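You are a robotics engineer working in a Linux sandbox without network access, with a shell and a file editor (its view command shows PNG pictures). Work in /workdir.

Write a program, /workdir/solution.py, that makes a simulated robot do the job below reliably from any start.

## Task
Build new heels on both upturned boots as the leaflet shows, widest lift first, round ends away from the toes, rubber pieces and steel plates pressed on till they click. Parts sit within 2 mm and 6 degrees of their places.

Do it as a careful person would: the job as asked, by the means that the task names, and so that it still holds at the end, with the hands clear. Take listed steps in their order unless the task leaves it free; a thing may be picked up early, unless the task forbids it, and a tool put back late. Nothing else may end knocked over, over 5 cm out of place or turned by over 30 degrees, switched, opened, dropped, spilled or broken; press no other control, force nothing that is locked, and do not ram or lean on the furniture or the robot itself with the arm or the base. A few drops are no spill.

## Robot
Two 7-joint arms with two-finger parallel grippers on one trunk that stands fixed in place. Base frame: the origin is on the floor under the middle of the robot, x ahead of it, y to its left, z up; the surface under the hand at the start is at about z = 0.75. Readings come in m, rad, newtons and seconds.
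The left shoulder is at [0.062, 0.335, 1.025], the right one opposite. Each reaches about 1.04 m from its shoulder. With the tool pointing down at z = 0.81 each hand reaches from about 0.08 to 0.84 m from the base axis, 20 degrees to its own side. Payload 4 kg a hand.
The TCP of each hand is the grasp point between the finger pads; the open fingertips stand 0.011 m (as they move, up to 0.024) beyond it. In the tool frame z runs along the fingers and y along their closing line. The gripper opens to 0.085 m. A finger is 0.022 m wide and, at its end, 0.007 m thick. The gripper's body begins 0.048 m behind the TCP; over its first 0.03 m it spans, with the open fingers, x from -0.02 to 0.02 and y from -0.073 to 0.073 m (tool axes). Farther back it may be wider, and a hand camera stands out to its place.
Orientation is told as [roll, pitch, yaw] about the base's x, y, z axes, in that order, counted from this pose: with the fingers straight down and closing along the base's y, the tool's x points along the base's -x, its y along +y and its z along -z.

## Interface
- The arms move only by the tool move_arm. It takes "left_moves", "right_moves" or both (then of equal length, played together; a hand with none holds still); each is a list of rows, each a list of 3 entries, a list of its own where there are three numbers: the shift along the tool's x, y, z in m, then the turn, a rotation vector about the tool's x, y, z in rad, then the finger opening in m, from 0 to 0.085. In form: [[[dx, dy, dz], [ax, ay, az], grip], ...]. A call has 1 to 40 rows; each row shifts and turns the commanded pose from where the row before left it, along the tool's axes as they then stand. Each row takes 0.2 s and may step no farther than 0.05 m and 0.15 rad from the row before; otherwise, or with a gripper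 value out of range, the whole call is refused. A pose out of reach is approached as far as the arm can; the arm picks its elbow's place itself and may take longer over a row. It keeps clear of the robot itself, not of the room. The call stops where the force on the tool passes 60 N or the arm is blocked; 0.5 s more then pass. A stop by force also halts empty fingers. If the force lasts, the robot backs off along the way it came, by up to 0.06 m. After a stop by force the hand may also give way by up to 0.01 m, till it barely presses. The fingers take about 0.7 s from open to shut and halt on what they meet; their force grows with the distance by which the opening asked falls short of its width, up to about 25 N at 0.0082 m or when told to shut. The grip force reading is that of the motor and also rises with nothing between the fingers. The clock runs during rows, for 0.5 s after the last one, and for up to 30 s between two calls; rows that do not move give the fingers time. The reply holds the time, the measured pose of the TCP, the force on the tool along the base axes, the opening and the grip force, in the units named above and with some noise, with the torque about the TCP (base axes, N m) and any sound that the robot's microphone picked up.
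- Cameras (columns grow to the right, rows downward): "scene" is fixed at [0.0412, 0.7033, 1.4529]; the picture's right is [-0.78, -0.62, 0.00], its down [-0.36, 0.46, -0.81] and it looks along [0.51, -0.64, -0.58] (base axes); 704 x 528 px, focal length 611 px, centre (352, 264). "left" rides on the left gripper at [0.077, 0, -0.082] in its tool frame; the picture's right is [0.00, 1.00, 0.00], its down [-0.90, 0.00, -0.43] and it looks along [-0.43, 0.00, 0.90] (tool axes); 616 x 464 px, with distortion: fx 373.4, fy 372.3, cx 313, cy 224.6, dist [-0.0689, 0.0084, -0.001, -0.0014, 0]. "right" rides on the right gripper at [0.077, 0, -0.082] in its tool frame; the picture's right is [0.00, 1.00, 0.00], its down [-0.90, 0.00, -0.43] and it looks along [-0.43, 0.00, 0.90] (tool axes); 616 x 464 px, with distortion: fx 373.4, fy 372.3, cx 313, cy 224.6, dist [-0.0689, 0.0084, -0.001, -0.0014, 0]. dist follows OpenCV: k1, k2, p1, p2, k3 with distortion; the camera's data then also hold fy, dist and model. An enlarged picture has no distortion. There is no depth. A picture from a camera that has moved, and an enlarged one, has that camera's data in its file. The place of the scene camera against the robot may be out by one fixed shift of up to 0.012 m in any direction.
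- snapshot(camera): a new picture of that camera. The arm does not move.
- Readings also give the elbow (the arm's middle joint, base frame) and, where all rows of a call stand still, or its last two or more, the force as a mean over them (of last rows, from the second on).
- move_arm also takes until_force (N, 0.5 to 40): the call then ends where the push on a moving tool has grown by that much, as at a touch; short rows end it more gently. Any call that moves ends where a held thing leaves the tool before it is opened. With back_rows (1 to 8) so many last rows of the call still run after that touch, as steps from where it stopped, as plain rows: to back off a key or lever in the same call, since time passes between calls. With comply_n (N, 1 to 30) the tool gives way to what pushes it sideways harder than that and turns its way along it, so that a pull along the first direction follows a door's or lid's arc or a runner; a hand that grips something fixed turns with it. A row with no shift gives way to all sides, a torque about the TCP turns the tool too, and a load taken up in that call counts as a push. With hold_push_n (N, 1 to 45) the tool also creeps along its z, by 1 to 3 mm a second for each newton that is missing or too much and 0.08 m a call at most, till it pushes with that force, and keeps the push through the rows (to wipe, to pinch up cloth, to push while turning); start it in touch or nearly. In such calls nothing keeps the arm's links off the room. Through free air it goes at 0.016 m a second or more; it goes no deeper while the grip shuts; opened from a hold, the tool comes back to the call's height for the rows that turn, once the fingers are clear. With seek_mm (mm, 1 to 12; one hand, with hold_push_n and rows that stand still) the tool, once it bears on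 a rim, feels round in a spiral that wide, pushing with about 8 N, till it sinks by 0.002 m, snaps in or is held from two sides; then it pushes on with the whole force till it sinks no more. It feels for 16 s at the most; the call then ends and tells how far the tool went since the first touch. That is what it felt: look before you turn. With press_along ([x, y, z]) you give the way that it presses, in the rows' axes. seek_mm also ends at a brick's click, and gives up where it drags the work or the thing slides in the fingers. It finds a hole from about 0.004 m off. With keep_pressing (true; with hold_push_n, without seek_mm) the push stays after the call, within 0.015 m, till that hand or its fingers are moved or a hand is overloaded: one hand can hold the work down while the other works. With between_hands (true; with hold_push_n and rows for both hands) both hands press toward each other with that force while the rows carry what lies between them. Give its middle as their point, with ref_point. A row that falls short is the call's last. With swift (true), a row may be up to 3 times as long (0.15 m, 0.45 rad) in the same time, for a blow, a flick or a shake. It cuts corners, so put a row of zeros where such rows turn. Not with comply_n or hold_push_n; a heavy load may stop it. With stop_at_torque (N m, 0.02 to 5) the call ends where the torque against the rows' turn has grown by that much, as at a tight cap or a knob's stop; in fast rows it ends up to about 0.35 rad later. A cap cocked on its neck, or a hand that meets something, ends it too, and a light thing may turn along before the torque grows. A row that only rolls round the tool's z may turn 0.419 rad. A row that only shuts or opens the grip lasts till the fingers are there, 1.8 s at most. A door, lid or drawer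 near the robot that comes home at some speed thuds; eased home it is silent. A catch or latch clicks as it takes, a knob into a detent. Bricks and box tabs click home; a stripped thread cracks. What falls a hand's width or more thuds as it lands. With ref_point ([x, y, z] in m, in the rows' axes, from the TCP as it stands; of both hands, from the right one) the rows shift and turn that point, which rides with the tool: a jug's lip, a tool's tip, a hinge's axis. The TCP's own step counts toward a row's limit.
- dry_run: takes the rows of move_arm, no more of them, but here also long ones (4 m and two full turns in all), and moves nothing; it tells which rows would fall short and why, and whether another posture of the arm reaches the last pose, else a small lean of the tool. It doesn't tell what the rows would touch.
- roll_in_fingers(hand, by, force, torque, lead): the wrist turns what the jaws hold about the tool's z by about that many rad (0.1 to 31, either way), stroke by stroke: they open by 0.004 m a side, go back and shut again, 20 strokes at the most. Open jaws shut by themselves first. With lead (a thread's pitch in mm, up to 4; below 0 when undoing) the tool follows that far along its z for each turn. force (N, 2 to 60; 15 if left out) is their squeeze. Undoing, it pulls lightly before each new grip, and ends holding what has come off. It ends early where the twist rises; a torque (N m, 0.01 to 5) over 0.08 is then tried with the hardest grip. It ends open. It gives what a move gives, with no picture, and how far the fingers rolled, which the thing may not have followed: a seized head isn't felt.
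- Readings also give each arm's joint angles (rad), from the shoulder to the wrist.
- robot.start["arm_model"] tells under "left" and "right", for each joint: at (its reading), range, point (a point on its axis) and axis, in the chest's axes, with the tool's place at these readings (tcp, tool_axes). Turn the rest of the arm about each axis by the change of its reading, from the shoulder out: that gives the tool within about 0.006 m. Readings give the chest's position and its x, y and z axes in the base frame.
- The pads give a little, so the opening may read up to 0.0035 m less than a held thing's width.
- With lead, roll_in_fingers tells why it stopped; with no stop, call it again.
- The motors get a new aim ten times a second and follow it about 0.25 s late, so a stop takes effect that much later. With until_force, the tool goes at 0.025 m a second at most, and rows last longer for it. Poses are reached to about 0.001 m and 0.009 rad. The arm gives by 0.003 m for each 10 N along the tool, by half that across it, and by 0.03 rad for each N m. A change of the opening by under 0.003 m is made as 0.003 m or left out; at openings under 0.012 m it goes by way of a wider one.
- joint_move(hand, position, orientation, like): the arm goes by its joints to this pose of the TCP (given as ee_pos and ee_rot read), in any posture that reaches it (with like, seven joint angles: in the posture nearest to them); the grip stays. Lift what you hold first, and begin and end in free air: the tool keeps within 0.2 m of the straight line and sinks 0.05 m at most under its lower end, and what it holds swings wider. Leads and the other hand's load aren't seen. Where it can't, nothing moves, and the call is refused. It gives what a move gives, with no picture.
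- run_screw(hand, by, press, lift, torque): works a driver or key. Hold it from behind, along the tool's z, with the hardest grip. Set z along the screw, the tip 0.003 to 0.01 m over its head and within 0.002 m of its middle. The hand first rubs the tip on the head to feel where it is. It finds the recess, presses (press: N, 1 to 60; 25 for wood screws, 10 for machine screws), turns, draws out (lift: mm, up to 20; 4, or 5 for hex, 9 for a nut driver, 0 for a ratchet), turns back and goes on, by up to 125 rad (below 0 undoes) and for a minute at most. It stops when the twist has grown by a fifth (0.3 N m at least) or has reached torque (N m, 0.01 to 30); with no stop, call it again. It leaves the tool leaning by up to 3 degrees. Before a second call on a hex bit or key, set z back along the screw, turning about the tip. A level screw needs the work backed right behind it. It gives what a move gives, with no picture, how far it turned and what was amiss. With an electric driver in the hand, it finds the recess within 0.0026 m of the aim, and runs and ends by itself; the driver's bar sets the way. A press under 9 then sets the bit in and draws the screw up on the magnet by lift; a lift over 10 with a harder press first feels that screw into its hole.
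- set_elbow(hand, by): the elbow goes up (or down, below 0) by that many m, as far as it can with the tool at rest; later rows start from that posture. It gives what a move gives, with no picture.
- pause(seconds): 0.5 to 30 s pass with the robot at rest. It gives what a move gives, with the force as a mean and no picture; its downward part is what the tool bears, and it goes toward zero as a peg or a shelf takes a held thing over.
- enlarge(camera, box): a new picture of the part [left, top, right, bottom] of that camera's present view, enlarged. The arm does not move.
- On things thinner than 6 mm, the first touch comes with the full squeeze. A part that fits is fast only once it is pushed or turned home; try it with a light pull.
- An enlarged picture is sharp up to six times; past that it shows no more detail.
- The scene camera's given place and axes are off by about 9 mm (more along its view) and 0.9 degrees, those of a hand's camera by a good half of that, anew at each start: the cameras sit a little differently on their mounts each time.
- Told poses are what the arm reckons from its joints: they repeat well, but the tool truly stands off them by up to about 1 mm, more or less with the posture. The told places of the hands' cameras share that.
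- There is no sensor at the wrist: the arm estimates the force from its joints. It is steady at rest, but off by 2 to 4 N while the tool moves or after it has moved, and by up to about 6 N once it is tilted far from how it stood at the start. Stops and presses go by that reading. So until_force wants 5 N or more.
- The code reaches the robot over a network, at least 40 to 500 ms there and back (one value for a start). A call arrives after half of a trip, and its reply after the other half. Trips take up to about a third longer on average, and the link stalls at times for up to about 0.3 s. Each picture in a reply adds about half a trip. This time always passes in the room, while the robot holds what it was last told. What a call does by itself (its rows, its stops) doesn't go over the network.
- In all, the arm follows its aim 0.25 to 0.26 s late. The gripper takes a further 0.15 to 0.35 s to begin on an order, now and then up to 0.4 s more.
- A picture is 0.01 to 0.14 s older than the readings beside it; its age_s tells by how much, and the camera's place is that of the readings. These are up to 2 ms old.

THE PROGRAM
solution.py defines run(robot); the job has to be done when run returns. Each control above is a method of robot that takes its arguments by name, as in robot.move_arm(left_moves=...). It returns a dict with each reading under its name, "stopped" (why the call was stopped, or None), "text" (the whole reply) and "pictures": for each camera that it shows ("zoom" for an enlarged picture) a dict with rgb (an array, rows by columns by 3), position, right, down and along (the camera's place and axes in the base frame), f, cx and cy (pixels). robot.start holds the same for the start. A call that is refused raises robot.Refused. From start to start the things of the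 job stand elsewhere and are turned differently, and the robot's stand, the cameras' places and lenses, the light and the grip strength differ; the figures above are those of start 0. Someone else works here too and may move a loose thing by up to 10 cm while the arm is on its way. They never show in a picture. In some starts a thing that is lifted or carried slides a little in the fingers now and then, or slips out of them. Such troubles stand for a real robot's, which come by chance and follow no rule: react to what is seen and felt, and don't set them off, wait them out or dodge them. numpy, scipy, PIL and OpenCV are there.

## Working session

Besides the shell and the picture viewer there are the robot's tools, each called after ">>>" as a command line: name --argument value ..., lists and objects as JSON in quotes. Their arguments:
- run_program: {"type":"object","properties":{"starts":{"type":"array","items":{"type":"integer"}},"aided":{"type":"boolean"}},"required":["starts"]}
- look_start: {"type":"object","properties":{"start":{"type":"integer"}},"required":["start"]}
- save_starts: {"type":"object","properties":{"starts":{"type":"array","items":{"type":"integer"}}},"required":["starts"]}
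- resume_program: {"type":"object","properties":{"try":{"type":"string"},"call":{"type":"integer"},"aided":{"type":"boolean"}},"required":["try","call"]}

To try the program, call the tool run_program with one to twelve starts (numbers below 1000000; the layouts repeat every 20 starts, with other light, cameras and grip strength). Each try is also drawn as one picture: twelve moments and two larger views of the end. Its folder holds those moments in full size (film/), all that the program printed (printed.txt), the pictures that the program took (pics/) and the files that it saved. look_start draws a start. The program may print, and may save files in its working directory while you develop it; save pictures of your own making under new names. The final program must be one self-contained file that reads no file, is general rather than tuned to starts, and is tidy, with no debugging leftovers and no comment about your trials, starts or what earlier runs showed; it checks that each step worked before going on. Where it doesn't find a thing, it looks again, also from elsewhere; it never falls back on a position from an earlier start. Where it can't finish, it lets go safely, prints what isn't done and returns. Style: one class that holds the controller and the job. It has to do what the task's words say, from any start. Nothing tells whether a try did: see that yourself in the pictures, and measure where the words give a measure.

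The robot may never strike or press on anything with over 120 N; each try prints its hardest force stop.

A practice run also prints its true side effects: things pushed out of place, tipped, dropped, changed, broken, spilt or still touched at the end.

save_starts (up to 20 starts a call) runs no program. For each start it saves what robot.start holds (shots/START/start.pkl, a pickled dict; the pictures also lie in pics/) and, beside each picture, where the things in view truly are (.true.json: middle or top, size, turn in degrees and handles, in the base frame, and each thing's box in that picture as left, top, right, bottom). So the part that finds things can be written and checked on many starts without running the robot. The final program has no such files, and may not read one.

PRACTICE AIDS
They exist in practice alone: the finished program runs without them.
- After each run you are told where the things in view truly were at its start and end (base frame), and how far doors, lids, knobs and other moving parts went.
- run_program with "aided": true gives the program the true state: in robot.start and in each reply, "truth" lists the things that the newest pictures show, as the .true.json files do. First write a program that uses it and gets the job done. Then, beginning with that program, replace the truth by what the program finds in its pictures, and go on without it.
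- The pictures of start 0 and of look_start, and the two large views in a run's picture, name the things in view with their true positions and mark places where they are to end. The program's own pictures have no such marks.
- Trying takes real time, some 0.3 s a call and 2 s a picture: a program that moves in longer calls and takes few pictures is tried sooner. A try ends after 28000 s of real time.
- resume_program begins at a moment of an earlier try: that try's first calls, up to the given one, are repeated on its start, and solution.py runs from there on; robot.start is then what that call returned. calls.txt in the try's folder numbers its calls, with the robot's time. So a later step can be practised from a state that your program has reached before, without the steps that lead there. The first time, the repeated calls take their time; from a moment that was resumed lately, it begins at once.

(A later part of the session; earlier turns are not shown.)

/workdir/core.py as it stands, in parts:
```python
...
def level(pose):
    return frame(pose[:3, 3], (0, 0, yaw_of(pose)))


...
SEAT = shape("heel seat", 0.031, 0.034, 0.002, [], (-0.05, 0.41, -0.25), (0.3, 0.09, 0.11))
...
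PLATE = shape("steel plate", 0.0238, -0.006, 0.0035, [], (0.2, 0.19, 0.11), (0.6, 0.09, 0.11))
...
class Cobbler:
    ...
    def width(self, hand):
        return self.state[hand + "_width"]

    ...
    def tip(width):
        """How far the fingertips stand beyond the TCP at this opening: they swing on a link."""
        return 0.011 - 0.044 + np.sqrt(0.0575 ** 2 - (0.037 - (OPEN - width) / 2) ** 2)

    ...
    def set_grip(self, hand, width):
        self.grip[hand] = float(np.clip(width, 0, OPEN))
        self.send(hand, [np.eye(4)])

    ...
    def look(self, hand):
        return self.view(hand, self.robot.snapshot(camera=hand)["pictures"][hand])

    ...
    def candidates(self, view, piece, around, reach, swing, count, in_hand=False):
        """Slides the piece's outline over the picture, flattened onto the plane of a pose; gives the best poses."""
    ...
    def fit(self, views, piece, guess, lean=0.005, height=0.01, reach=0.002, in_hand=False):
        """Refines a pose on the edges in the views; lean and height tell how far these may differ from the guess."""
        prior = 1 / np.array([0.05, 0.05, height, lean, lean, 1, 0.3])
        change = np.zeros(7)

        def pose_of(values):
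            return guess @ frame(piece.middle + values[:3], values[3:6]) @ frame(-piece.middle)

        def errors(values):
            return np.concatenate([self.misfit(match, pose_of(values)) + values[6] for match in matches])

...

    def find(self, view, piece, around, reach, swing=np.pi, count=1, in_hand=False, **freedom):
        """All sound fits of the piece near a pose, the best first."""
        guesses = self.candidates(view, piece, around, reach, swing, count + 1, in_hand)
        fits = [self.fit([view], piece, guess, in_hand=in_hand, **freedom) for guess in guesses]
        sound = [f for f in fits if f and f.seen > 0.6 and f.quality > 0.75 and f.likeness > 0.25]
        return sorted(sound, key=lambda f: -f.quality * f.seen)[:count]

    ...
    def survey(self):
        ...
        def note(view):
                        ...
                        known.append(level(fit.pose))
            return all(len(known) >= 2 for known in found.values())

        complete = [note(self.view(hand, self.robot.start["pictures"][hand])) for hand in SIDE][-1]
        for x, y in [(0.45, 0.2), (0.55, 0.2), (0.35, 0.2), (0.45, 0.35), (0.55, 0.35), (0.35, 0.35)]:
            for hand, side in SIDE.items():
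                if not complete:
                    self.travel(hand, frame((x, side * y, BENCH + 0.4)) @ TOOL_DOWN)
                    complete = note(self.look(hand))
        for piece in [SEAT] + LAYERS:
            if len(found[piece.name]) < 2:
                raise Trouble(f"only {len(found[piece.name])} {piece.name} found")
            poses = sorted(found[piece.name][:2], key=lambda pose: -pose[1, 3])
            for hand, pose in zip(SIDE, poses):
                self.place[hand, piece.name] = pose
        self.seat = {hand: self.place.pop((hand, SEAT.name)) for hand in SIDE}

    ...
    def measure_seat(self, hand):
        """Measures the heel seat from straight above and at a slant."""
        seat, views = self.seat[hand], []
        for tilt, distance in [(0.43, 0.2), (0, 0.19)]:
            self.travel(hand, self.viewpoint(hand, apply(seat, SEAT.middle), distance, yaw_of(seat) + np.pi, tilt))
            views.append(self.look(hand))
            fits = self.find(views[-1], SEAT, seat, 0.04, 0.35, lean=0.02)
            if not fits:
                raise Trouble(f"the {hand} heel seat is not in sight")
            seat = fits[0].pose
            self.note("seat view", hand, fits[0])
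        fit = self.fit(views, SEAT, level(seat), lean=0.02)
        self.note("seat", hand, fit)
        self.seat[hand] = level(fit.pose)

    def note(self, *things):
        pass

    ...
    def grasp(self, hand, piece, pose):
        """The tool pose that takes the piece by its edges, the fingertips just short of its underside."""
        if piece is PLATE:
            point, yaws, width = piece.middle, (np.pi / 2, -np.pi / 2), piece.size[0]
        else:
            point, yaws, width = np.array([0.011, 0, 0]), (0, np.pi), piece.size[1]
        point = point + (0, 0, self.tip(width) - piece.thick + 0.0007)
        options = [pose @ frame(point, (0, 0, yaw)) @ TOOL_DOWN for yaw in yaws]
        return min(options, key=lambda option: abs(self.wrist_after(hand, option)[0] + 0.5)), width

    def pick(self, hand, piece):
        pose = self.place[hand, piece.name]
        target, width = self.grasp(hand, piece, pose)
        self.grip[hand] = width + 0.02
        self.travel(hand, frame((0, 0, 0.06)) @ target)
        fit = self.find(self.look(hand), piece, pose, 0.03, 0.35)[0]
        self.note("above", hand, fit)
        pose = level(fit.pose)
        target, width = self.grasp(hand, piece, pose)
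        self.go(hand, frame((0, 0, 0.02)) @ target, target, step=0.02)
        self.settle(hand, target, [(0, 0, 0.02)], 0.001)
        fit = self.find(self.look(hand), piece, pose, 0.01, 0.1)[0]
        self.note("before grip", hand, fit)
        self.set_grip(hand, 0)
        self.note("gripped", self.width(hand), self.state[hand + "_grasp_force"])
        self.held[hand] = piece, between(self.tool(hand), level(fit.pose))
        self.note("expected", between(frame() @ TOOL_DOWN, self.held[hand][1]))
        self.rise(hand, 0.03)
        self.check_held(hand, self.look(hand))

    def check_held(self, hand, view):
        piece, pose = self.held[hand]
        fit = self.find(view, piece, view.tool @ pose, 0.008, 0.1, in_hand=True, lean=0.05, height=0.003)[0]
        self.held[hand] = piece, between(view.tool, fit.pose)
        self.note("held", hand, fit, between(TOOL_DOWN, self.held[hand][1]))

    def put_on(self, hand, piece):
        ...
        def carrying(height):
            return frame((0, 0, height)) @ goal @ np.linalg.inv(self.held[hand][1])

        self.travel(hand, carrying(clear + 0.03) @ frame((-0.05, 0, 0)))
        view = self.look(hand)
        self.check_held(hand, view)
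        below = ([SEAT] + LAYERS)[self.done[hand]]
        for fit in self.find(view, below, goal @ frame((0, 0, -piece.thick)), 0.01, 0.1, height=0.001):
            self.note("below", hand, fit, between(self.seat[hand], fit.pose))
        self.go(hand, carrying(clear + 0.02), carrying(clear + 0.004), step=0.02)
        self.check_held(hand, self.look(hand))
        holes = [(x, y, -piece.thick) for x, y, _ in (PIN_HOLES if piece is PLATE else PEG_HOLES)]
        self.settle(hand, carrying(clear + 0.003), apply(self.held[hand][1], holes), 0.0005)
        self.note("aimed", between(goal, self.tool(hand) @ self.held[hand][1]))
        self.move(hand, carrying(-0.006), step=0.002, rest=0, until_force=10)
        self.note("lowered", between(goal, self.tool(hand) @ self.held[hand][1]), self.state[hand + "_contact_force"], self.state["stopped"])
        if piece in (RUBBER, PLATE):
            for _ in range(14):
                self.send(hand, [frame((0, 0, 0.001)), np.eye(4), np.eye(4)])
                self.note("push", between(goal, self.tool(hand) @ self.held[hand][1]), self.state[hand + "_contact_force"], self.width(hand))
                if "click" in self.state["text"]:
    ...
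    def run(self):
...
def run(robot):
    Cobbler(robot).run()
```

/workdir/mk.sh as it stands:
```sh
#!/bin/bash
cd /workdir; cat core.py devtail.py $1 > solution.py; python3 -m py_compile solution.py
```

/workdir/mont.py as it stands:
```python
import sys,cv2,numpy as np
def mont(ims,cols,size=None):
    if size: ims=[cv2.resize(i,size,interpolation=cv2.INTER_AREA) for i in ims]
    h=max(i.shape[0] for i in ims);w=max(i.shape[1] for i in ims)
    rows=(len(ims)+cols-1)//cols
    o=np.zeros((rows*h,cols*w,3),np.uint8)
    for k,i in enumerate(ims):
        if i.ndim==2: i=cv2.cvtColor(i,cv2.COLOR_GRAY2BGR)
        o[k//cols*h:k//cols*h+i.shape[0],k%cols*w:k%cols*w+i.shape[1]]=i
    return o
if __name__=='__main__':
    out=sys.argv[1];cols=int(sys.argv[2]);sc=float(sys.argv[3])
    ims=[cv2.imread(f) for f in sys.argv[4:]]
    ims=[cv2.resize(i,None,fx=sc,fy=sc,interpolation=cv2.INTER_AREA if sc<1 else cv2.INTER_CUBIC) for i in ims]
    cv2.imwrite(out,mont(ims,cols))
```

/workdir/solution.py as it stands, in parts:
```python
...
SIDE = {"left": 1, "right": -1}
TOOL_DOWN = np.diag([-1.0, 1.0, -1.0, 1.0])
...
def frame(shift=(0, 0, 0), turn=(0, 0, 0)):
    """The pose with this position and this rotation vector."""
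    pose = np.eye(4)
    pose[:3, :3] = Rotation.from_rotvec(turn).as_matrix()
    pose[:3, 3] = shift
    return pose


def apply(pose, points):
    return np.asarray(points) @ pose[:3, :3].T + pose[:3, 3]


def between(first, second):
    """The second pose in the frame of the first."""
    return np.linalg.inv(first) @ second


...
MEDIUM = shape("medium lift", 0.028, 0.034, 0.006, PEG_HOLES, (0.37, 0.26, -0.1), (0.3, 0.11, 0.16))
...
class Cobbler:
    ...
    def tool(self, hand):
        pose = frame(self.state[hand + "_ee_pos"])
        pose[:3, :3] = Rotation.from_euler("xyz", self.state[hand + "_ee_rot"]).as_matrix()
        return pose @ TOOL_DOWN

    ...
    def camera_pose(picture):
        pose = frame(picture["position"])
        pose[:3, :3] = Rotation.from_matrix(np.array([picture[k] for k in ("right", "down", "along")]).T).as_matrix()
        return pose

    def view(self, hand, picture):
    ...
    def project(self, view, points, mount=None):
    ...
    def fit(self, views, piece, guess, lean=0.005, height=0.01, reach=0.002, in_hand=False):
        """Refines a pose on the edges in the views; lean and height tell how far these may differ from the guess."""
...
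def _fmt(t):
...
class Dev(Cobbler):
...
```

```bash
cd /workdir; cat runs/007_start0/notes.txt; cat > lg.py <<'E'
import pickle,glob,cv2,numpy as np,sys
from mont import mont
def load(run):
    d=glob.glob(f'runs/{int(run):03d}_*')[0]; f=open(d+'/log.pkl','rb'); L=[]
    while True:
        try: L.append(pickle.load(f))
        except Exception: return L
def pics(L): return [(i,list(r['pictures'].values())[0]) for i,(k,a,r) in enumerate(L) if k in('snapshot','enlarge')]
if __name__=='__main__':
    L=load(sys.argv[1]); P=pics(L)
    if sys.argv[2].startswith('-'): P=P[int(sys.argv[2]):]
    elif ':' in sys.argv[2]: a,b=map(int,sys.argv[2].split(':')); P=[p for p in P if a<=p[0]<=b]
    else: P=[p for p in P if str(p[0]) in sys.argv[2].split(',')]
    sc=float(sys.argv[3]) if len(sys.argv)>3 else .75
    ims=[]
    for i,p in P:
        im=cv2.resize(cv2.cvtColor(p['rgb'],cv2.COLOR_RGB2BGR),None,fx=sc,fy=sc,interpolation=cv2.INTER_AREA if sc<1 else cv2.INTER_CUBIC); cv2.putText(im,str(i),(5,20),0,.6,(0,255,255),2); ims.append(im)
    cv2.imwrite('v/a.jpg',mont(ims,min(len(ims),max(1,int(1900/616/sc)))))
E
python3 lg.py 7 -8
```

```text
#12 calibrated left [0.76 -7.24 4.60 0.37 -7.30 -9.74] 19 [0.23 0.38 0.30 0.23 0.18 0.22 0.39 0.30 0.27 0.41 0.26 0.27 0.25 0.26 0.24 0.25 0.29 0.28 0.17]
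#14 seat view left heel seat q0.98 s1.00 c0.97 <466.2 76.4 924.0 | 0.0 0.0 0.4>
#16 seat view left heel seat q0.96 s1.00 c0.83 <465.9 76.7 923.3 | 0.0 -0.6 0.1>
#16 seat left heel seat q0.91 s1.00 c0.96 <466.2 76.4 924.0 | 0.1 -0.6 0.4>
#27 calibrated right [0.39 3.96 2.70 -7.71 -2.88 -4.81] 20 [0.21 0.21 0.20 0.20 0.19 0.19 0.17 0.18 0.18 0.19 0.16 0.20 0.17 0.15 0.31 0.22 0.25 0.27 0.20 0.23]
#29 seat view right heel seat q1.00 s1.00 c0.96 <466.4 -46.6 923.6 | -0.0 -0.1 0.2>
#31 seat view right heel seat q1.00 s1.00 c0.96 <465.9 -47.0 923.1 | -0.0 -0.7 0.1>
#31 seat right heel seat q0.86 s1.00 c0.96 <466.3 -46.6 924.1 | -0.3 -0.9 0.2>
#34 above left wide lift q1.00 s1.00 c0.97 <346.1 199.3 774.9 | -0.0 -0.0 6.4>
#37 before grip left wide lift q1.00 s1.00 c0.91 <346.7 199.4 775.4 | 0.0 0.1 6.4>
#38 gripped 0.0592 25.1000
#38 expected <11.2 -0.2 -13.1 | 0.0 -0.1 179.8>
#40 held left wide lift q0.95 s1.00 c0.84 <345.8 199.3 805.8 | -0.7 0.6 6.3> <11.5 -0.0 -13.0 | -0.7 0.5 179.8>
#42 held left wide lift q0.97 s1.00 c0.87 <415.5 74.8 983.3 | -0.2 -0.2 0.5> <11.5 -0.0 -13.1 | -0.8 0.3 179.9>
#42 below left heel seat q0.99 s1.00 c0.98 <467.1 76.7 923.4 | 0.0 -0.0 0.3> <0.9 0.3 -0.6 | 0.0 -0.0 -0.1>
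#44 held left wide lift q0.98 s1.00 c0.90 <466.6 76.9 958.4 | 0.1 -0.1 0.1> <11.3 0.0 -12.9 | -0.7 0.3 179.9>
#50 aimed <-0.3 -0.4 26.6 | -0.1 0.1 0.2>
#51 lowered <-0.0 0.4 -0.7 | -0.1 0.1 0.2> [0.60 0.30 2.20] stopped in row 17 (left hand): the force on the tool changed by as much as was asked; the commanded pose now lies on the row's line, as far along as the tool got
#52 held left wide lift q0.88 s1.00 c0.88 <466.1 76.9 929.3 | -0.1 0.5 0.5> <11.3 0.0 -13.0 | -0.7 0.7 179.8>
#55 result left wide lift q0.89 s1.00 c0.96 <466.0 77.2 928.8 | 0.0 0.1 0.7> <-0.2 0.8 -1.2 | 0.0 0.1 0.3>
#58 above right wide lift q1.00 s1.00 c1.00 <346.7 -169.2 775.3 | 0.0 -0.0 -5.7>
#60 before grip right wide lift q1.00 s1.00 c0.98 <346.6 -169.2 775.8 | -0.0 0.0 -5.7>
#61 gripped 0.0588 25.2000
#61 expected <11.4 -0.1 -13.8 | 0.0 0.0 -179.9>
#63 held right wide lift q0.94 s1.00 c0.92 <346.6 -168.8 806.2 | 1.2 0.1 -5.8> <11.7 -0.3 -13.7 | 1.2 0.2 -179.9>
#65 held right wide lift q0.99 s1.00 c0.96 <416.2 -46.7 983.8 | 0.2 0.2 0.1> <11.7 -0.3 -13.6 | 1.2 0.2 -179.8>
#65 below right heel seat q0.99 s1.00 c0.99 <466.7 -46.5 923.4 | 0.0 -0.0 0.1> <0.4 0.1 -0.7 | 0.0 -0.0 -0.0>
#67 held right wide lift q0.96 s1.00 c0.96 <466.4 -47.1 957.9 | -0.2 0.1 0.2> <11.9 -0.3 -13.7 | 1.2 0.3 -179.9>
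#69 aimed <0.3 0.3 27.5 | -0.2 0.1 0.0>
#70 lowered <-0.2 -0.3 -1.0 | 0.1 0.0 0.0> [-0.50 0.80 1.50] stopped in row 17 (right hand): the force on the tool changed by as much as was asked; the commanded pose now lies on the row's line, as far along as the tool got
#71 held right wide lift q0.94 s1.00 c0.96 <466.2 -46.9 929.2 | 0.0 0.3 0.2> <11.8 -0.3 -13.6 | 1.1 0.6 -179.9>
#74 result right wide lift q0.83 s1.00 c0.97 <466.4 -46.8 929.7 | 0.0 0.0 0.3> <0.1 -0.1 -0.4 | 0.0 0.0 0.1>
#77 above left medium lift q1.00 s1.00 c0.94 <346.4 294.7 775.0 | 0.0 0.1 0.4>
#79 before grip left medium lift q1.00 s1.00 c0.91 <346.5 294.6 775.4 | 0.1 0.3 0.4>
#80 gripped 0.0560 25.0000
#80 expected <11.3 -0.3 -14.5 | 0.2 0.2 -179.7>
#82 held left medium lift q0.98 s1.00 c0.87 <346.6 294.4 805.7 | -2.0 0.6 0.4> <11.5 0.1 -14.0 | -1.8 0.9 -179.7>
```

View /workdir/v/a.jpg

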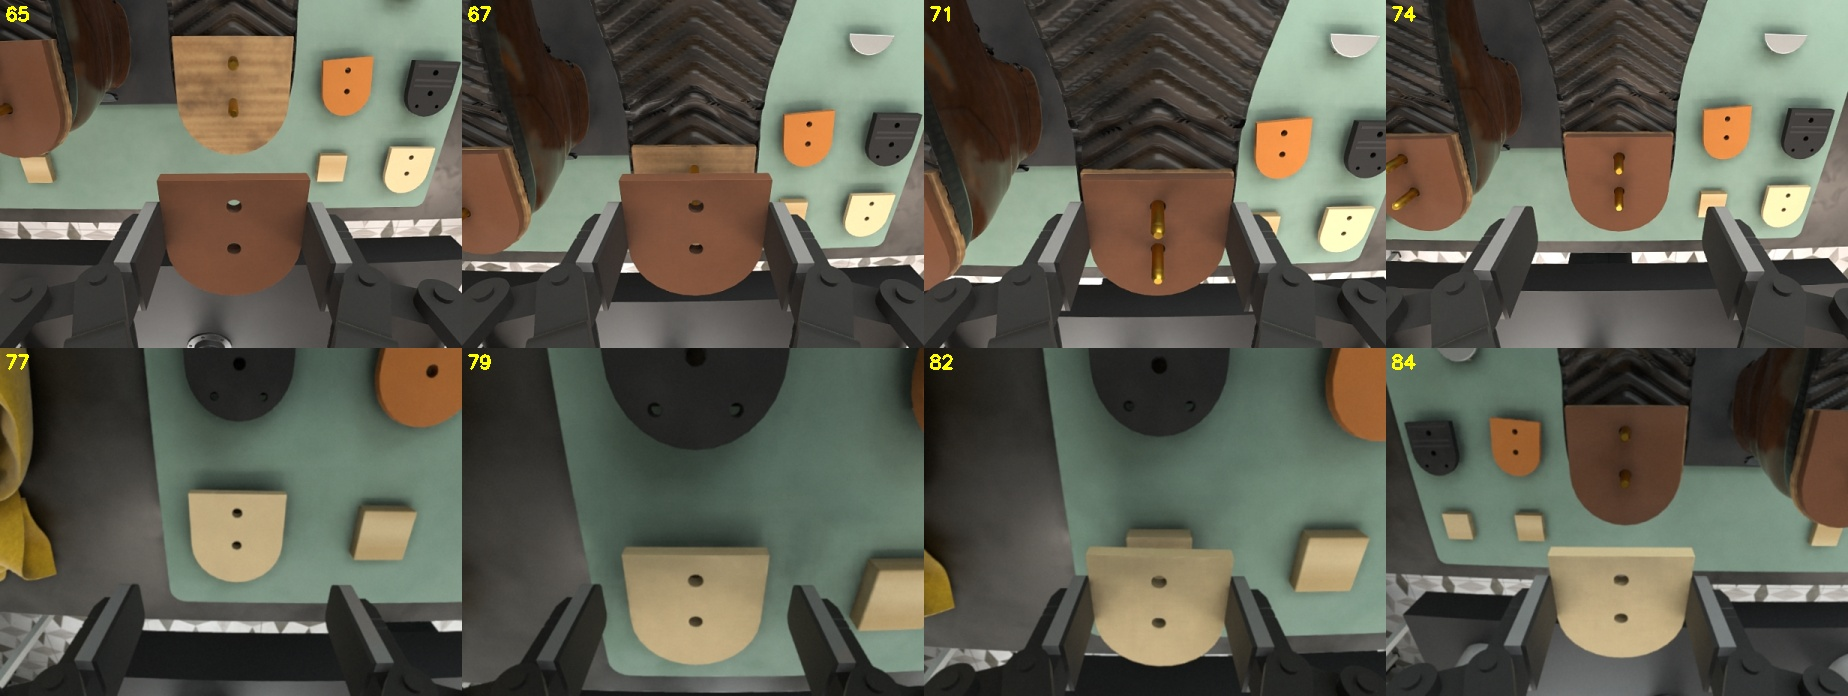

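```bash
cd /workdir; cat > rp.py <<'E'
import sys,pickle
from lg import load
exec(open('solution.py').read())
class End(Exception): pass
class Replay:
    Refused=RuntimeError
    def __init__(s,L,stop=None): s.L=L; s.start=L[0][2]; s.n=0; s.stop=stop or len(L)-1
    def __getattr__(s,k):
        def call(**a):
            if s.n>=s.stop: raise End()
            s.n+=1
            if s.L[s.n][0]!=k: print('DIVERGED at',s.n,k,s.L[s.n][0]); raise End()
            return s.L[s.n][2]
        return call
def at(L,c,i,hand=None):
    """view of logged snapshot i"""
    j=i
    while 'left_ee_pos' not in L[j][2]: j-=1
    c.state=L[j][2]; hand=L[i][1]['camera']
    return c.view(hand,list(L[i][2]['pictures'].values())[0])
def setup(run):
    """a controller with the run's calibration"""
    import glob,re
    L=load(run); c=Dev(Replay(L))
    for h in SIDE: c.view(h,L[0][2]['pictures'][h])
    for l in open(glob.glob(f'runs/{int(run):03d}_*')[0]+'/notes.txt'):
        m=re.match(r'#\d+ calibrated (\w+) \[(.*?)\]',l)
        if m:
            v=np.array(m[2].split(),float)/1000; c.mount[m[1]]=c.mount[m[1]]@frame(v[:3],v[3:6]); c.calibrated.add(m[1])
    return L,c
def draw(c,view,piece,pose,sc=2,col=(0,0,255),im=None):
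    if im is None: im=cv2.resize(cv2.cvtColor(view.rgb.astype(np.uint8),cv2.COLOR_RGB2BGR),None,fx=sc,fy=sc,interpolation=cv2.INTER_CUBIC)
    for u in c.project(view,apply(pose,piece.points)): cv2.circle(im,tuple(np.round((u+.5)*sc-.5).astype(int).tolist()),1,col,-1)
    return im
_out=sys.stdout
E
cat > t.py <<'E'
exec(open('rp.py').read())
L,c=setup(7)
for i in (82,84):
  v=at(L,c,i); print(L[i-1][2]['left_width'],L[i-1][2]['left_grasp_force'])
  for t in (-.3,-.15,0,.15,.3):
    g=v.tool@TOOL_DOWN@frame((0,0,-.014),(0,0,np.pi))@frame(turn=(0,t,0))@frame((-.0115,0,0))
    f=c.fit([v],MEDIUM,g,lean=.2,height=.005,reach=.003,in_hand=True)
    print(t,_fmt(f),_fmt(between(TOOL_DOWN,between(v.tool,f.pose))))
# told camera pose against tool reading
for i,(k,a,r) in enumerate(L[:60]):
    if k=='snapshot' and a['camera']=='left':
        v=at(L,c,i); print(i,_fmt(between(v.tool,c.camera_pose(r['pictures']['left']))),end='; ')
E
python3 t.py
```

```text
0.056 24.2
-0.3 medium lift q0.38 s1.00 c0.88 <345.7 294.3 804.4 | -4.5 -9.9 3.3> <12.5 0.1 -15.3 | -4.3 -9.7 -176.8>
-0.15 medium lift q0.98 s1.00 c0.87 <346.7 294.4 805.7 | -2.0 0.6 0.4> <11.5 0.1 -14.0 | -1.9 0.8 -179.7>
0 medium lift q0.98 s1.00 c0.87 <346.7 294.4 805.7 | -2.0 0.6 0.4> <11.5 0.1 -14.0 | -1.9 0.9 -179.7>
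0.15 medium lift q0.98 s1.00 c0.87 <346.7 294.4 805.7 | -2.0 0.6 0.4> <11.5 0.1 -14.0 | -1.9 0.9 -179.7>
0.3 medium lift q0.42 s1.00 c0.89 <346.4 294.5 808.7 | -2.1 11.7 -0.0> <11.7 -0.0 -11.0 | -1.9 11.9 179.9>
0.056 24.5
-0.3 medium lift q0.49 s1.00 c0.96 <413.9 76.9 979.1 | -1.6 -12.6 2.7> <14.0 0.2 -18.5 | -3.4 -11.8 -176.8>
-0.15 medium lift q0.98 s1.00 c0.94 <416.1 76.9 980.8 | 1.8 -3.9 0.2> <11.7 0.1 -16.8 | 0.0 -3.2 -179.7>
0 medium lift q0.98 s1.00 c0.94 <416.1 76.9 980.8 | 1.8 -3.9 0.2> <11.7 0.1 -16.8 | 0.0 -3.2 -179.7>
0.15 medium lift q0.98 s1.00 c0.94 <416.1 76.9 980.8 | 1.8 -3.9 0.2> <11.7 0.1 -16.8 | 0.0 -3.2 -179.7>
0.3 medium lift q0.33 s1.00 c0.93 <416.2 76.7 987.1 | 3.0 17.9 0.7> <11.5 0.1 -10.6 | 1.2 18.6 -179.9>
4 <77.0 0.1 -81.3 | -25.5 -0.0 90.0>; 6 <76.6 -0.2 -81.5 | -25.4 -0.0 90.0>; 8 <76.8 0.5 -81.4 | -25.4 -0.0 90.1>; 10 <76.8 -0.1 -81.6 | -25.5 0.1 90.0>; 12 <77.2 -0.3 -81.4 | -25.5 0.1 90.0>; 14 <77.0 -0.5 -81.6 | -25.5 0.0 90.0>; 16 <76.9 -0.2 -81.3 | -25.5 0.0 90.0>; 34 <77.2 -0.2 -81.6 | -25.5 -0.0 90.0>; 37 <77.2 -0.1 -81.6 | -25.5 0.0 90.0>; 40 <77.0 -0.0 -81.6 | -25.5 0.0 90.0>; 42 <77.0 -0.5 -81.6 | -25.6 -0.0 89.9>; 44 <77.1 -0.1 -81.1 | -25.5 0.1 90.1>; 52 <76.7 -0.2 -81.6 | -25.6 0.0 90.0>; 55 <77.0 0.1 -81.4 | -25.6 0.0 90.0>; 
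```

```bash
cd /workdir; python3 - <<'E'
s=open('core.py').read()
s=s.replace("prior = 1 / np.array([0.05, 0.05, height, lean, lean, 1, 0.3])","prior = 1 / np.array([0.05, 0.05, height, *np.broadcast_to(lean, 2), 1, 0.3])")
s=s.replace('''        fit = self.find(view, piece, view.tool @ pose, 0.008, 0.1, in_hand=True, lean=0.05, height=0.003)[0]
''','''        pivot = frame(apply(pose, piece.middle))
        best = None
        for tilt in (0, 0.15, -0.15, 0.3, -0.3, 0.5, -0.5):
            around = view.tool @ pivot @ frame(turn=(0, tilt, 0)) @ np.linalg.inv(pivot) @ pose
            for fit in self.find(view, piece, around, 0.012, 0.1, in_hand=True, lean=(0.2, 0.03) if piece is PLATE else (0.05, 0.2), reach=0.003):
                if best is None or fit.quality > best.quality:
                    best = fit
            if best and best.quality > 0.9:
                break
        fit = best
''')
s=s.replace('''        return self.view(hand, self.robot.snapshot(camera=hand)["pictures"][hand])''','''        before = self.tool(hand)
        self.state = self.robot.pause(seconds=0.5)
        picture = self.robot.snapshot(camera=hand)["pictures"][hand]
        self.note("   look", between(before, self.tool(hand)), between(self.tool(hand), self.camera_pose(picture)))
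        return self.view(hand, picture)''')
s=s.replace("self.tip(width) - piece.thick + 0.0007)","self.tip(width) - piece.thick - (0.004 if piece.thick == 0.006 else -0.0005))")
s=s.replace('''        fit = self.fit(views, SEAT, level(seat), lean=0.02)
        self.note("seat", hand, fit)
        self.seat[hand] = level(fit.pose)
''','''        self.seat[hand] = level(seat)
''')
s=s.replace('''            self.note("below", hand, fit, between(self.seat[hand], fit.pose))
''','''            self.note("below", hand, fit, between(self.seat[hand], fit.pose))
            if below is SEAT:
                self.seat[hand] = level(fit.pose)
                goal = self.goal(hand, piece)
''')
s=s.replace('''        self.check_held(hand, self.look(hand))
        self.set_grip(hand, self.width(hand) + 0.012)''','''        self.look(hand)
        self.set_grip(hand, self.width(hand) + 0.012)''')
open('core.py','w').write(s)
E
./mk.sh
```

```text
(no output)
```

>>> run_program --starts '[0]' --aided true

```text
start 0: the program crashed; ended at 99 s after 56 calls; force stops 0; side effects: hl wide0 is still touched; picture: runs/008_start0/film.png
truly, at the start (base frame, m): wide heel lift middle [0.348, 0.2, 0.772], turned -84.0 degrees; medium heel lift middle [0.349, 0.295, 0.772], turned -90.0 degrees; narrow heel lift middle [0.45, 0.2, 0.772], turned -96.0 degrees; wide heel lift middle [0.348, -0.17, 0.772], turned -96.0 degrees; medium heel lift middle [0.349, -0.265, 0.772], turned -90.0 degrees; narrow heel lift middle [0.449, -0.17, 0.772], turned -84.0 degrees; rubber top piece middle [0.45, 0.295, 0.773], turned -90.0 degrees; steel heel plate middle [0.546, 0.247, 0.768], turned -90.0 degrees; rubber top piece middle [0.45, -0.265, 0.773], turned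 -90.0 degrees; steel heel plate middle [0.546, -0.217, 0.768], turned -90.0 degrees; boot last stand middle [0.562, 0.015, 0.853], turned -90.0 degrees; heeling board middle [0.495, 0.015, 0.759], turned -90.0 degrees
truly, at the end (base frame, m): wide heel lift middle [0.348, 0.2, 0.802], turned -84.0 degrees; medium heel lift middle [0.349, 0.295, 0.772], turned -90.0 degrees; narrow heel lift middle [0.45, 0.2, 0.772], turned -96.0 degrees; wide heel lift middle [0.348, -0.17, 0.772], turned -96.0 degrees; medium heel lift middle [0.349, -0.265, 0.772], turned -90.0 degrees; narrow heel lift middle [0.449, -0.17, 0.772], turned -84.0 degrees; rubber top piece middle [0.45, 0.295, 0.773], turned -90.0 degrees; steel heel plate middle [0.546, 0.247, 0.768], turned -90.0 degrees; rubber top piece middle [0.45, -0.265, 0.773], turned -90.0 degrees; heeling board middle [0.495, 0.015, 0.759], turned -90.0 degrees; boot last stand middle [0.562, 0.015, 0.853], turned -90.0 degrees; yellow duster middle [0.399, 0.479, 0.767], its own corners [[0.306, 0.513, 0.751], [0.309, 0.43, 0.759], [0.49, 0.477, 0.751], [0.409, 0.584, 0.751]], 28% lying open; black polish lid middle [0.61, 0.41, 0.764], turned -80.0 degrees; beige rag middle [0.442, -0.469, 0.767], its own corners [[0.453, -0.475, 0.753], [0.525, -0.516, 0.753], [0.374, -0.572, 0.757], [0.37, -0.429, 0.753]], 38% lying open; black polish tin middle [0.61, 0.41, 0.758], turned -80.0 degrees; black-bristled shoe brush middle [0.581, -0.431, 0.768], turned -108.0 degrees
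Traceback (most recent call last):
  File "solution.py", line 636, in run
    Dev(_Log(robot)).run()
    ~~~~~~~~~~~~~~~~~~~~^^
  File "solution.py", line 600, in run
    self.pick(hand, piece)
    ~~~~~~~~~^^^^^^^^^^^^^
  File "solution.py", line 531, in pick
    self.check_held(hand, self.look(hand))
    ~~~~~~~~~~~~~~~^^^^^^^^^^^^^^^^^^^^^^^
  File "solution.py", line 539, in check_held
    for fit in self.find(view, piece, around, 0.012, 0.1, in_hand=True, lean=(0.2, 0.03) if piece is PLATE else (0.05, 0.2), reach=0.003):
               ~~~~~~~~~^^^^^^^^^^^^^^^^^^^^^^^^^^^^^^^^^^^^^^^^^^^^^^^^^^^^^^^^^^^^^^^^^^^^^^^^^^^^^^^^^^^^^^^^^^^^^^^^^^^^^^^^^^^^^^^^^
TypeError: Cobbler.find() got multiple values for argument 'reach'
```

```bash
cd /workdir; python3 - <<'E'
s=open('core.py').read()
s=s.replace("def find(self, view, piece, around, reach, swing","def find(self, view, piece, around, radius, swing").replace("self.candidates(view, piece, around, reach, swing, count + 1, in_hand)","self.candidates(view, piece, around, radius, swing, count + 1, in_hand)")
open('core.py','w').write(s)
E
./mk.sh; cat > replay.py <<'E'
exec(open('rp.py').read())
try: Dev(Replay(load(sys.argv[1]))).run()
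except End: print('end of log')
E
python3 replay.py 8 | tail -22
```

```text
#20 seat view left heel seat q1.00 s1.00 c0.91 <466.1 76.9 925.2 | -0.0 -0.1 0.1>
#23    look <0.0 -0.0 -0.4 | -0.0 0.0 -0.0> <76.9 -0.3 -81.7 | -25.5 0.1 90.0>
#23 seat view left heel seat q0.96 s1.00 c0.87 <466.2 76.7 923.8 | 0.2 -0.7 0.0>
#27    look <-0.0 0.0 -0.2 | -0.1 0.0 0.0> <77.7 0.3 -80.6 | -25.5 -0.1 90.0>
#30    look <-0.0 -0.0 -0.2 | 0.0 0.0 -0.0> <77.3 -0.9 -81.2 | -25.5 -0.1 89.9>
#33    look <0.1 0.0 -0.2 | -0.1 0.0 -0.0> <76.7 -0.8 -81.1 | -25.5 -0.1 90.0>
#36    look <-0.1 -0.0 -0.3 | -0.0 0.0 0.0> <76.2 -0.2 -80.9 | -25.5 0.0 90.0>
#39    look <0.0 -0.1 -0.0 | 0.0 -0.1 -0.0> <75.7 -0.2 -81.2 | -25.5 0.0 89.9>
#39 calibrated right [2.15 3.78 2.92 -8.19 -8.70 1.02] 20 [0.28 0.20 0.22 0.16 0.24 0.18 0.17 0.17 0.25 0.18 0.25 0.20 0.17 0.14 0.29 0.17 0.25 0.23 0.25 0.20]
#42    look <0.0 0.2 -0.1 | -0.0 0.0 0.1> <75.9 -0.0 -81.5 | -25.5 -0.0 89.9>
#42 seat view right heel seat q1.00 s1.00 c0.96 <466.1 -47.4 923.5 | -0.1 -0.1 -0.3>
#45    look <0.0 0.0 -0.3 | 0.0 0.1 0.0> <76.1 -0.1 -81.1 | -25.5 0.0 89.9>
#45 seat view right heel seat q0.95 s1.00 c0.91 <466.5 -47.2 923.0 | -0.3 -0.0 -0.7>
#49    look <0.1 -0.4 -0.0 | 0.0 0.1 0.0> <76.8 -0.0 -81.5 | -25.5 -0.0 90.0>
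#49 above left wide lift q1.00 s1.00 c0.96 <346.6 199.4 776.0 | 0.0 -0.0 6.1>
#52    look <0.3 0.0 -0.2 | -0.0 0.1 -0.0> <77.1 -0.2 -81.4 | -25.6 0.1 90.0>
#52 before grip left wide lift q1.00 s1.00 c0.87 <346.7 199.2 776.3 | 0.1 0.0 6.1>
#53 gripped 0.0588 24.8000
#53 expected <11.1 0.5 -8.9 | 0.0 -0.1 179.9>
#56    look <-0.3 -0.0 0.2 | -0.0 -0.1 0.0> <77.0 -0.0 -81.5 | -25.5 0.1 90.0>
#56 held left wide lift q0.97 s1.00 c0.77 <346.1 199.1 806.0 | 0.7 0.7 6.1> <11.7 0.2 -9.0 | 0.7 0.6 179.9>
end of log
```

>>> run_program --starts '[0]' --aided true

```text
start 0: the program crashed; ended at 312 s after 210 calls; force stops 0; side effects: hl top0 is still touched; picture: runs/009_start0/film.png
truly, at the start (base frame, m): wide heel lift middle [0.348, 0.2, 0.772], turned -84.0 degrees; medium heel lift middle [0.349, 0.295, 0.772], turned -90.0 degrees; narrow heel lift middle [0.45, 0.2, 0.772], turned -96.0 degrees; wide heel lift middle [0.348, -0.17, 0.772], turned -96.0 degrees; medium heel lift middle [0.349, -0.265, 0.772], turned -90.0 degrees; narrow heel lift middle [0.449, -0.17, 0.772], turned -84.0 degrees; rubber top piece middle [0.45, 0.295, 0.773], turned -90.0 degrees; steel heel plate middle [0.546, 0.247, 0.768], turned -90.0 degrees; rubber top piece middle [0.45, -0.265, 0.773], turned -90.0 degrees; steel heel plate middle [0.546, -0.217, 0.768], turned -90.0 degrees; boot last stand middle [0.562, 0.015, 0.853], turned -90.0 degrees; heeling board middle [0.495, 0.015, 0.759], turned -90.0 degrees
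truly, at the end (base frame, m): wide heel lift middle [0.468, 0.077, 0.926], turned -90.0 degrees; medium heel lift middle [0.469, 0.077, 0.932], turned -90.0 degrees; narrow heel lift middle [0.47, 0.077, 0.938], turned -91.0 degrees; wide heel lift middle [0.468, -0.048, 0.926], turned -90.0 degrees; medium heel lift middle [0.469, -0.048, 0.932], turned -90.0 degrees; narrow heel lift middle [0.47, -0.047, 0.938], turned -90.0 degrees; rubber top piece middle [0.449, 0.296, 0.803], turned -89.0 degrees; steel heel plate middle [0.546, 0.247, 0.768], turned -90.0 degrees; rubber top piece middle [0.45, -0.265, 0.773], turned -90.0 degrees; black polish lid middle [0.61, 0.41, 0.764], turned -80.0 degrees; yellow duster middle [0.399, 0.479, 0.767], its own corners [[0.306, 0.513, 0.751], [0.309, 0.43, 0.759], [0.49, 0.477, 0.751], [0.409, 0.584, 0.751]], 28% lying open; black polish tin middle [0.61, 0.41, 0.758], turned -80.0 degrees; canvas white lid middle [0.6, 0.51, 0.764], turned -105.0 degrees; canvas white tin middle [0.6, 0.51, 0.758], turned -105.0 degrees; heeling board middle [0.495, 0.015, 0.759], turned -90.0 degrees; boot last stand middle [0.562, 0.015, 0.853], turned -90.0 degrees
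Traceback (most recent call last):
  File "solution.py", line 636, in run
    Dev(_Log(robot)).run()
    ~~~~~~~~~~~~~~~~~~~~^^
  File "solution.py", line 600, in run
    self.pick(hand, piece)
    ~~~~~~~~~^^^^^^^^^^^^^
  File "solution.py", line 531, in pick
    self.check_held(hand, self.look(hand))
    ~~~~~~~~~~~~~~~^^^^^^^^^^^^^^^^^^^^^^^
  File "solution.py", line 545, in check_held
    self.held[hand] = piece, between(view.tool, fit.pose)
                                                ^^^^^^^^
AttributeError: 'NoneType' object has no attribute 'pose'
```

```bash
cd /workdir; grep -v look runs/009_start0/notes.txt | cut -c1-150 | grep -v -E "expected|above|gripped" | sed 's/ s1.00//; s/ lift//' | tail -52;  grep look runs/009_start0/notes.txt | sed -n '8,30p' | cut -d'>' -f2 | tr '\n' ' '; python3 lg.py 9 -8
```

```text
#39 calibrated right [1.39 4.19 2.09 -7.41 -5.51 0.07] 20 [0.22 0.23 0.19 0.15 0.22 0.20 0.18 0.18 0.18 0.19 0.26 0.24 0.18 0.14 0.33 0.21 0.29 0.26 0
#42 seat view right heel seat q0.99 c0.97 <466.0 -47.3 924.3 | -0.0 -0.2 -0.3>
#45 seat view right heel seat q0.99 c0.92 <466.1 -47.2 923.6 | 0.1 -0.7 -0.3>
#52 before grip left wide q1.00 c0.88 <347.2 200.5 775.6 | -0.1 0.2 6.1>
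#56 held left wide q0.94 c0.81 <346.1 201.1 805.4 | 0.9 0.3 6.3> <11.7 -0.8 -9.5 | 0.8 0.2 -179.5>
#59 held left wide q0.90 c0.87 <416.2 78.0 983.0 | -0.3 -0.6 0.2> <11.5 -0.8 -9.3 | 0.7 -0.2 -179.5>
#59 below left heel seat q0.99 c0.99 <467.1 77.4 923.2 | 0.0 -0.0 0.1> <0.7 0.1 0.2 | 0.0 -0.0 0.1>
#62 held left wide q0.90 c0.85 <467.5 77.7 957.5 | -0.1 -0.2 0.1> <11.4 -0.8 -9.2 | 0.7 -0.3 -179.5>
#64 aimed <-0.4 -0.1 27.4 | 0.3 0.1 0.0>
#65 lowered <-0.6 -0.2 4.3 | -0.1 -0.2 0.1> [0.80 -1.80 0.70] stopped in row 16 (left hand): the force on the tool changed by as much as was asked; th
#71 result left wide q0.89 c0.90 <467.4 77.5 929.2 | -0.0 -0.0 0.1> <0.3 0.1 0.0 | -0.0 -0.0 -0.0>
#78 before grip right wide q1.00 c0.97 <346.8 -170.2 776.3 | -0.0 0.0 -6.2>
#82 held right wide q0.98 c0.89 <346.2 -170.2 805.7 | -0.1 0.4 -6.2> <11.1 0.3 -9.3 | 0.1 0.4 -179.8>
#85 held right wide q0.95 c0.95 <416.3 -47.5 984.8 | 0.2 -0.3 -0.6> <11.0 0.2 -9.0 | 0.1 0.1 179.9>
#85 below right heel seat q0.99 c0.99 <466.8 -47.4 923.9 | 0.0 -0.0 -0.1> <0.7 -0.2 0.3 | 0.0 -0.0 0.2>
#88 held right wide q0.97 c0.96 <467.2 -47.1 957.7 | 0.1 0.1 -0.2> <11.2 0.2 -9.1 | 0.1 0.2 179.8>
#90 aimed <0.4 0.3 26.6 | 0.1 0.1 -0.1>
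#91 lowered <0.1 -0.0 3.0 | 0.1 0.1 -0.1> [-1.20 0.50 1.60] stopped in row 17 (right hand): the force on the tool changed by as much as was asked; the
#97 result right wide q0.84 c0.99 <467.5 -47.2 930.3 | -0.0 -0.0 -1.2> <0.8 0.2 0.4 | -0.0 -0.0 -1.1>
#104 before grip left medium q1.00 c0.93 <347.1 295.8 775.7 | -0.1 0.3 0.2>
#108 held left medium q0.95 c0.87 <346.7 296.3 806.0 | 2.5 0.8 0.9> <11.1 -0.7 -9.5 | 2.6 0.8 -179.3>
#111 held left medium q0.96 c0.97 <417.1 77.5 982.0 | -0.1 -0.1 -0.3> <11.0 -0.6 -9.4 | 2.6 0.5 -179.4>
#111 below left wide q0.84 c0.97 <467.6 77.6 929.4 | 0.0 -0.0 -0.0> <0.5 0.3 6.2 | 0.0 -0.0 -0.2>
#114 held left medium q0.93 c0.96 <467.1 77.6 957.5 | -0.0 -0.2 0.2> <10.9 -0.7 -9.3 | 2.7 0.5 -179.4>
#115 aimed <-0.1 0.4 21.2 | -0.0 -0.2 0.1>
#116 lowered <0.2 0.0 5.3 | 0.4 0.1 -0.0> [0.40 -0.30 3.70] stopped in row 12 (left hand): the force on the tool changed by as much as was asked; the 
#122 result left medium q0.89 c0.81 <467.6 77.7 935.7 | -0.0 0.0 0.2> <0.5 0.4 0.5 | -0.0 0.0 0.1>
#129 before grip right medium q1.00 c0.97 <346.6 -265.4 776.2 | 0.0 0.2 -0.1>
#133 held right medium q0.96 c0.93 <346.7 -265.4 806.4 | -1.5 0.5 -0.5> <11.4 0.2 -9.1 | -1.5 0.4 180.0>
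#136 held right medium q0.98 c0.89 <416.4 -47.4 983.0 | -0.0 -0.0 -0.2> <11.3 0.2 -9.1 | -1.5 0.4 179.9>
#136 below right wide q0.85 c0.96 <467.3 -47.2 930.2 | -0.0 0.0 -0.3> <0.5 0.2 6.3 | -0.0 0.0 -0.2>
#139 held right medium q1.00 c0.96 <466.8 -47.2 958.1 | -0.0 -0.0 0.3> <11.2 0.2 -9.0 | -1.5 0.4 180.0>
#140 aimed <-0.1 0.4 21.0 | -0.1 -0.0 -0.1>
#141 lowered <-0.0 -0.1 4.3 | -0.3 -0.2 -0.2> [-1.20 -0.30 2.70] stopped in row 13 (right hand): the force on the tool changed by as much as was asked
#147 result right medium q0.95 c0.97 <467.1 -47.0 936.2 | -0.0 0.1 0.2> <0.3 0.5 0.3 | -0.0 0.1 0.3>
#156 before grip left narrow q1.00 c0.90 <447.2 201.0 775.6 | -0.0 0.2 -5.8>
#160 held left narrow q0.98 c0.81 <446.7 202.1 806.4 | 2.7 1.1 -4.8> <11.9 -0.6 -8.8 | 2.7 1.1 -178.9>
#163 held left narrow q0.96 c0.83 <417.6 77.8 982.9 | -0.2 0.3 0.1> <11.9 -0.6 -8.8 | 2.7 1.2 -178.9>
#163 below left medium q0.93 c0.95 <467.6 77.7 936.0 | -0.0 -0.1 0.3> <0.5 0.4 12.8 | -0.0 -0.1 0.2>
#166 held left narrow q0.94 c0.86 <467.2 78.0 957.4 | 0.1 -0.0 0.0> <11.8 -0.6 -8.7 | 2.8 1.2 -178.9>
#167 aimed <-0.1 0.4 15.1 | 0.2 0.0 -0.1>
#168 lowered <0.0 0.6 6.3 | 0.2 0.0 -0.1> [-1.10 0.30 2.90] stopped in row 9 (left hand): the force on the tool changed by as much as was asked; the c
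#174 result left narrow q0.87 c0.89 <467.2 77.5 941.2 | 0.0 -0.0 -0.9> <0.1 0.1 -0.0 | 0.0 -0.0 -1.1>
#181 before grip right narrow q1.00 c0.97 <446.6 -170.8 776.2 | -0.0 0.2 5.8>
#185 held right narrow q0.98 c0.93 <446.5 -170.7 805.9 | -0.9 0.4 5.7> <11.1 0.2 -10.0 | -0.9 0.3 179.7>
#188 held right narrow q1.00 c0.92 <416.5 -47.8 984.2 | 0.1 -0.4 -0.1> <11.1 0.2 -9.9 | -0.9 0.3 179.7>
#188 below right medium q0.94 c0.96 <467.4 -47.1 936.3 | -0.0 0.0 0.2> <0.7 0.3 12.4 | -0.0 0.0 0.3>
#191 held right narrow q0.98 c0.95 <466.3 -47.7 958.2 | -0.2 -0.1 -0.0> <11.1 0.2 -9.9 | -0.9 0.3 179.8>
#192 aimed <-0.0 -0.3 15.1 | 0.2 0.2 0.2>
#193 lowered <0.1 0.5 3.4 | -0.2 0.0 -0.5> [-1.40 -0.40 1.80] stopped in row 11 (right hand): the force on the tool changed by as much as was asked; t
#199 result right narrow q0.86 c1.00 <467.0 -47.6 941.9 | -0.0 0.1 0.3> <0.3 -0.1 0.0 | -0.0 0.1 0.4>
#206 before grip left rubber piece q1.00 c0.90 <447.1 295.6 777.8 | -0.0 0.1 0.1>
 <77.5 -0.2 -80.6 | -25.5 -0.1 89.9  <77.8 -0.9 -81.5 | -25.4 -0.1 89.9  <76.7 -0.8 -81.3 | -25.6 -0.0 90.0  <76.2 -0.3 -81.1 | -25.5 0.1 89.9  <75.8 0.1 -81.3 | -25.6 0.0 90.0  <75.8 -0.1 -81.6 | -25.5 0.0 90.0  <76.4 -0.2 -81.0 | -25.6 0.1 89.9  <77.1 -0.1 -81.6 | -25.6 0.1 89.9  <76.6 -0.1 -81.6 | -25.5 0.0 89.9  <76.7 0.1 -81.6 | -25.5 0.0 89.9  <77.0 -0.2 -81.8 | -25.5 -0.0 89.9  <76.9 -0.3 -81.8 | -25.5 0.0 90.0  <76.9 -0.2 -81.1 | -25.6 0.0 89.9  <77.2 -0.1 -81.8 | -25.6 0.1 89.9  <76.2 0.3 -81.3 | -25.5 0.1 90.0  <75.8 -0.0 -81.3 | -25.5 -0.0 89.9  <76.2 0.2 -81.5 | -25.5 -0.0 89.9  <76.2 0.1 -81.2 | -25.6 0.0 90.0  <75.9 0.4 -81.2 | -25.5 0.0 89.9  <76.0 -0.1 -81.4 | -25.5 0.0 89.9  <75.9 -0.3 -81.4 | -25.5 0.0 89.9  <76.9 -0.1 -81.6 | -25.5 0.1 90.0  <77.1 0.1 -81.5 | -25.5 -0.0 90.0 
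```

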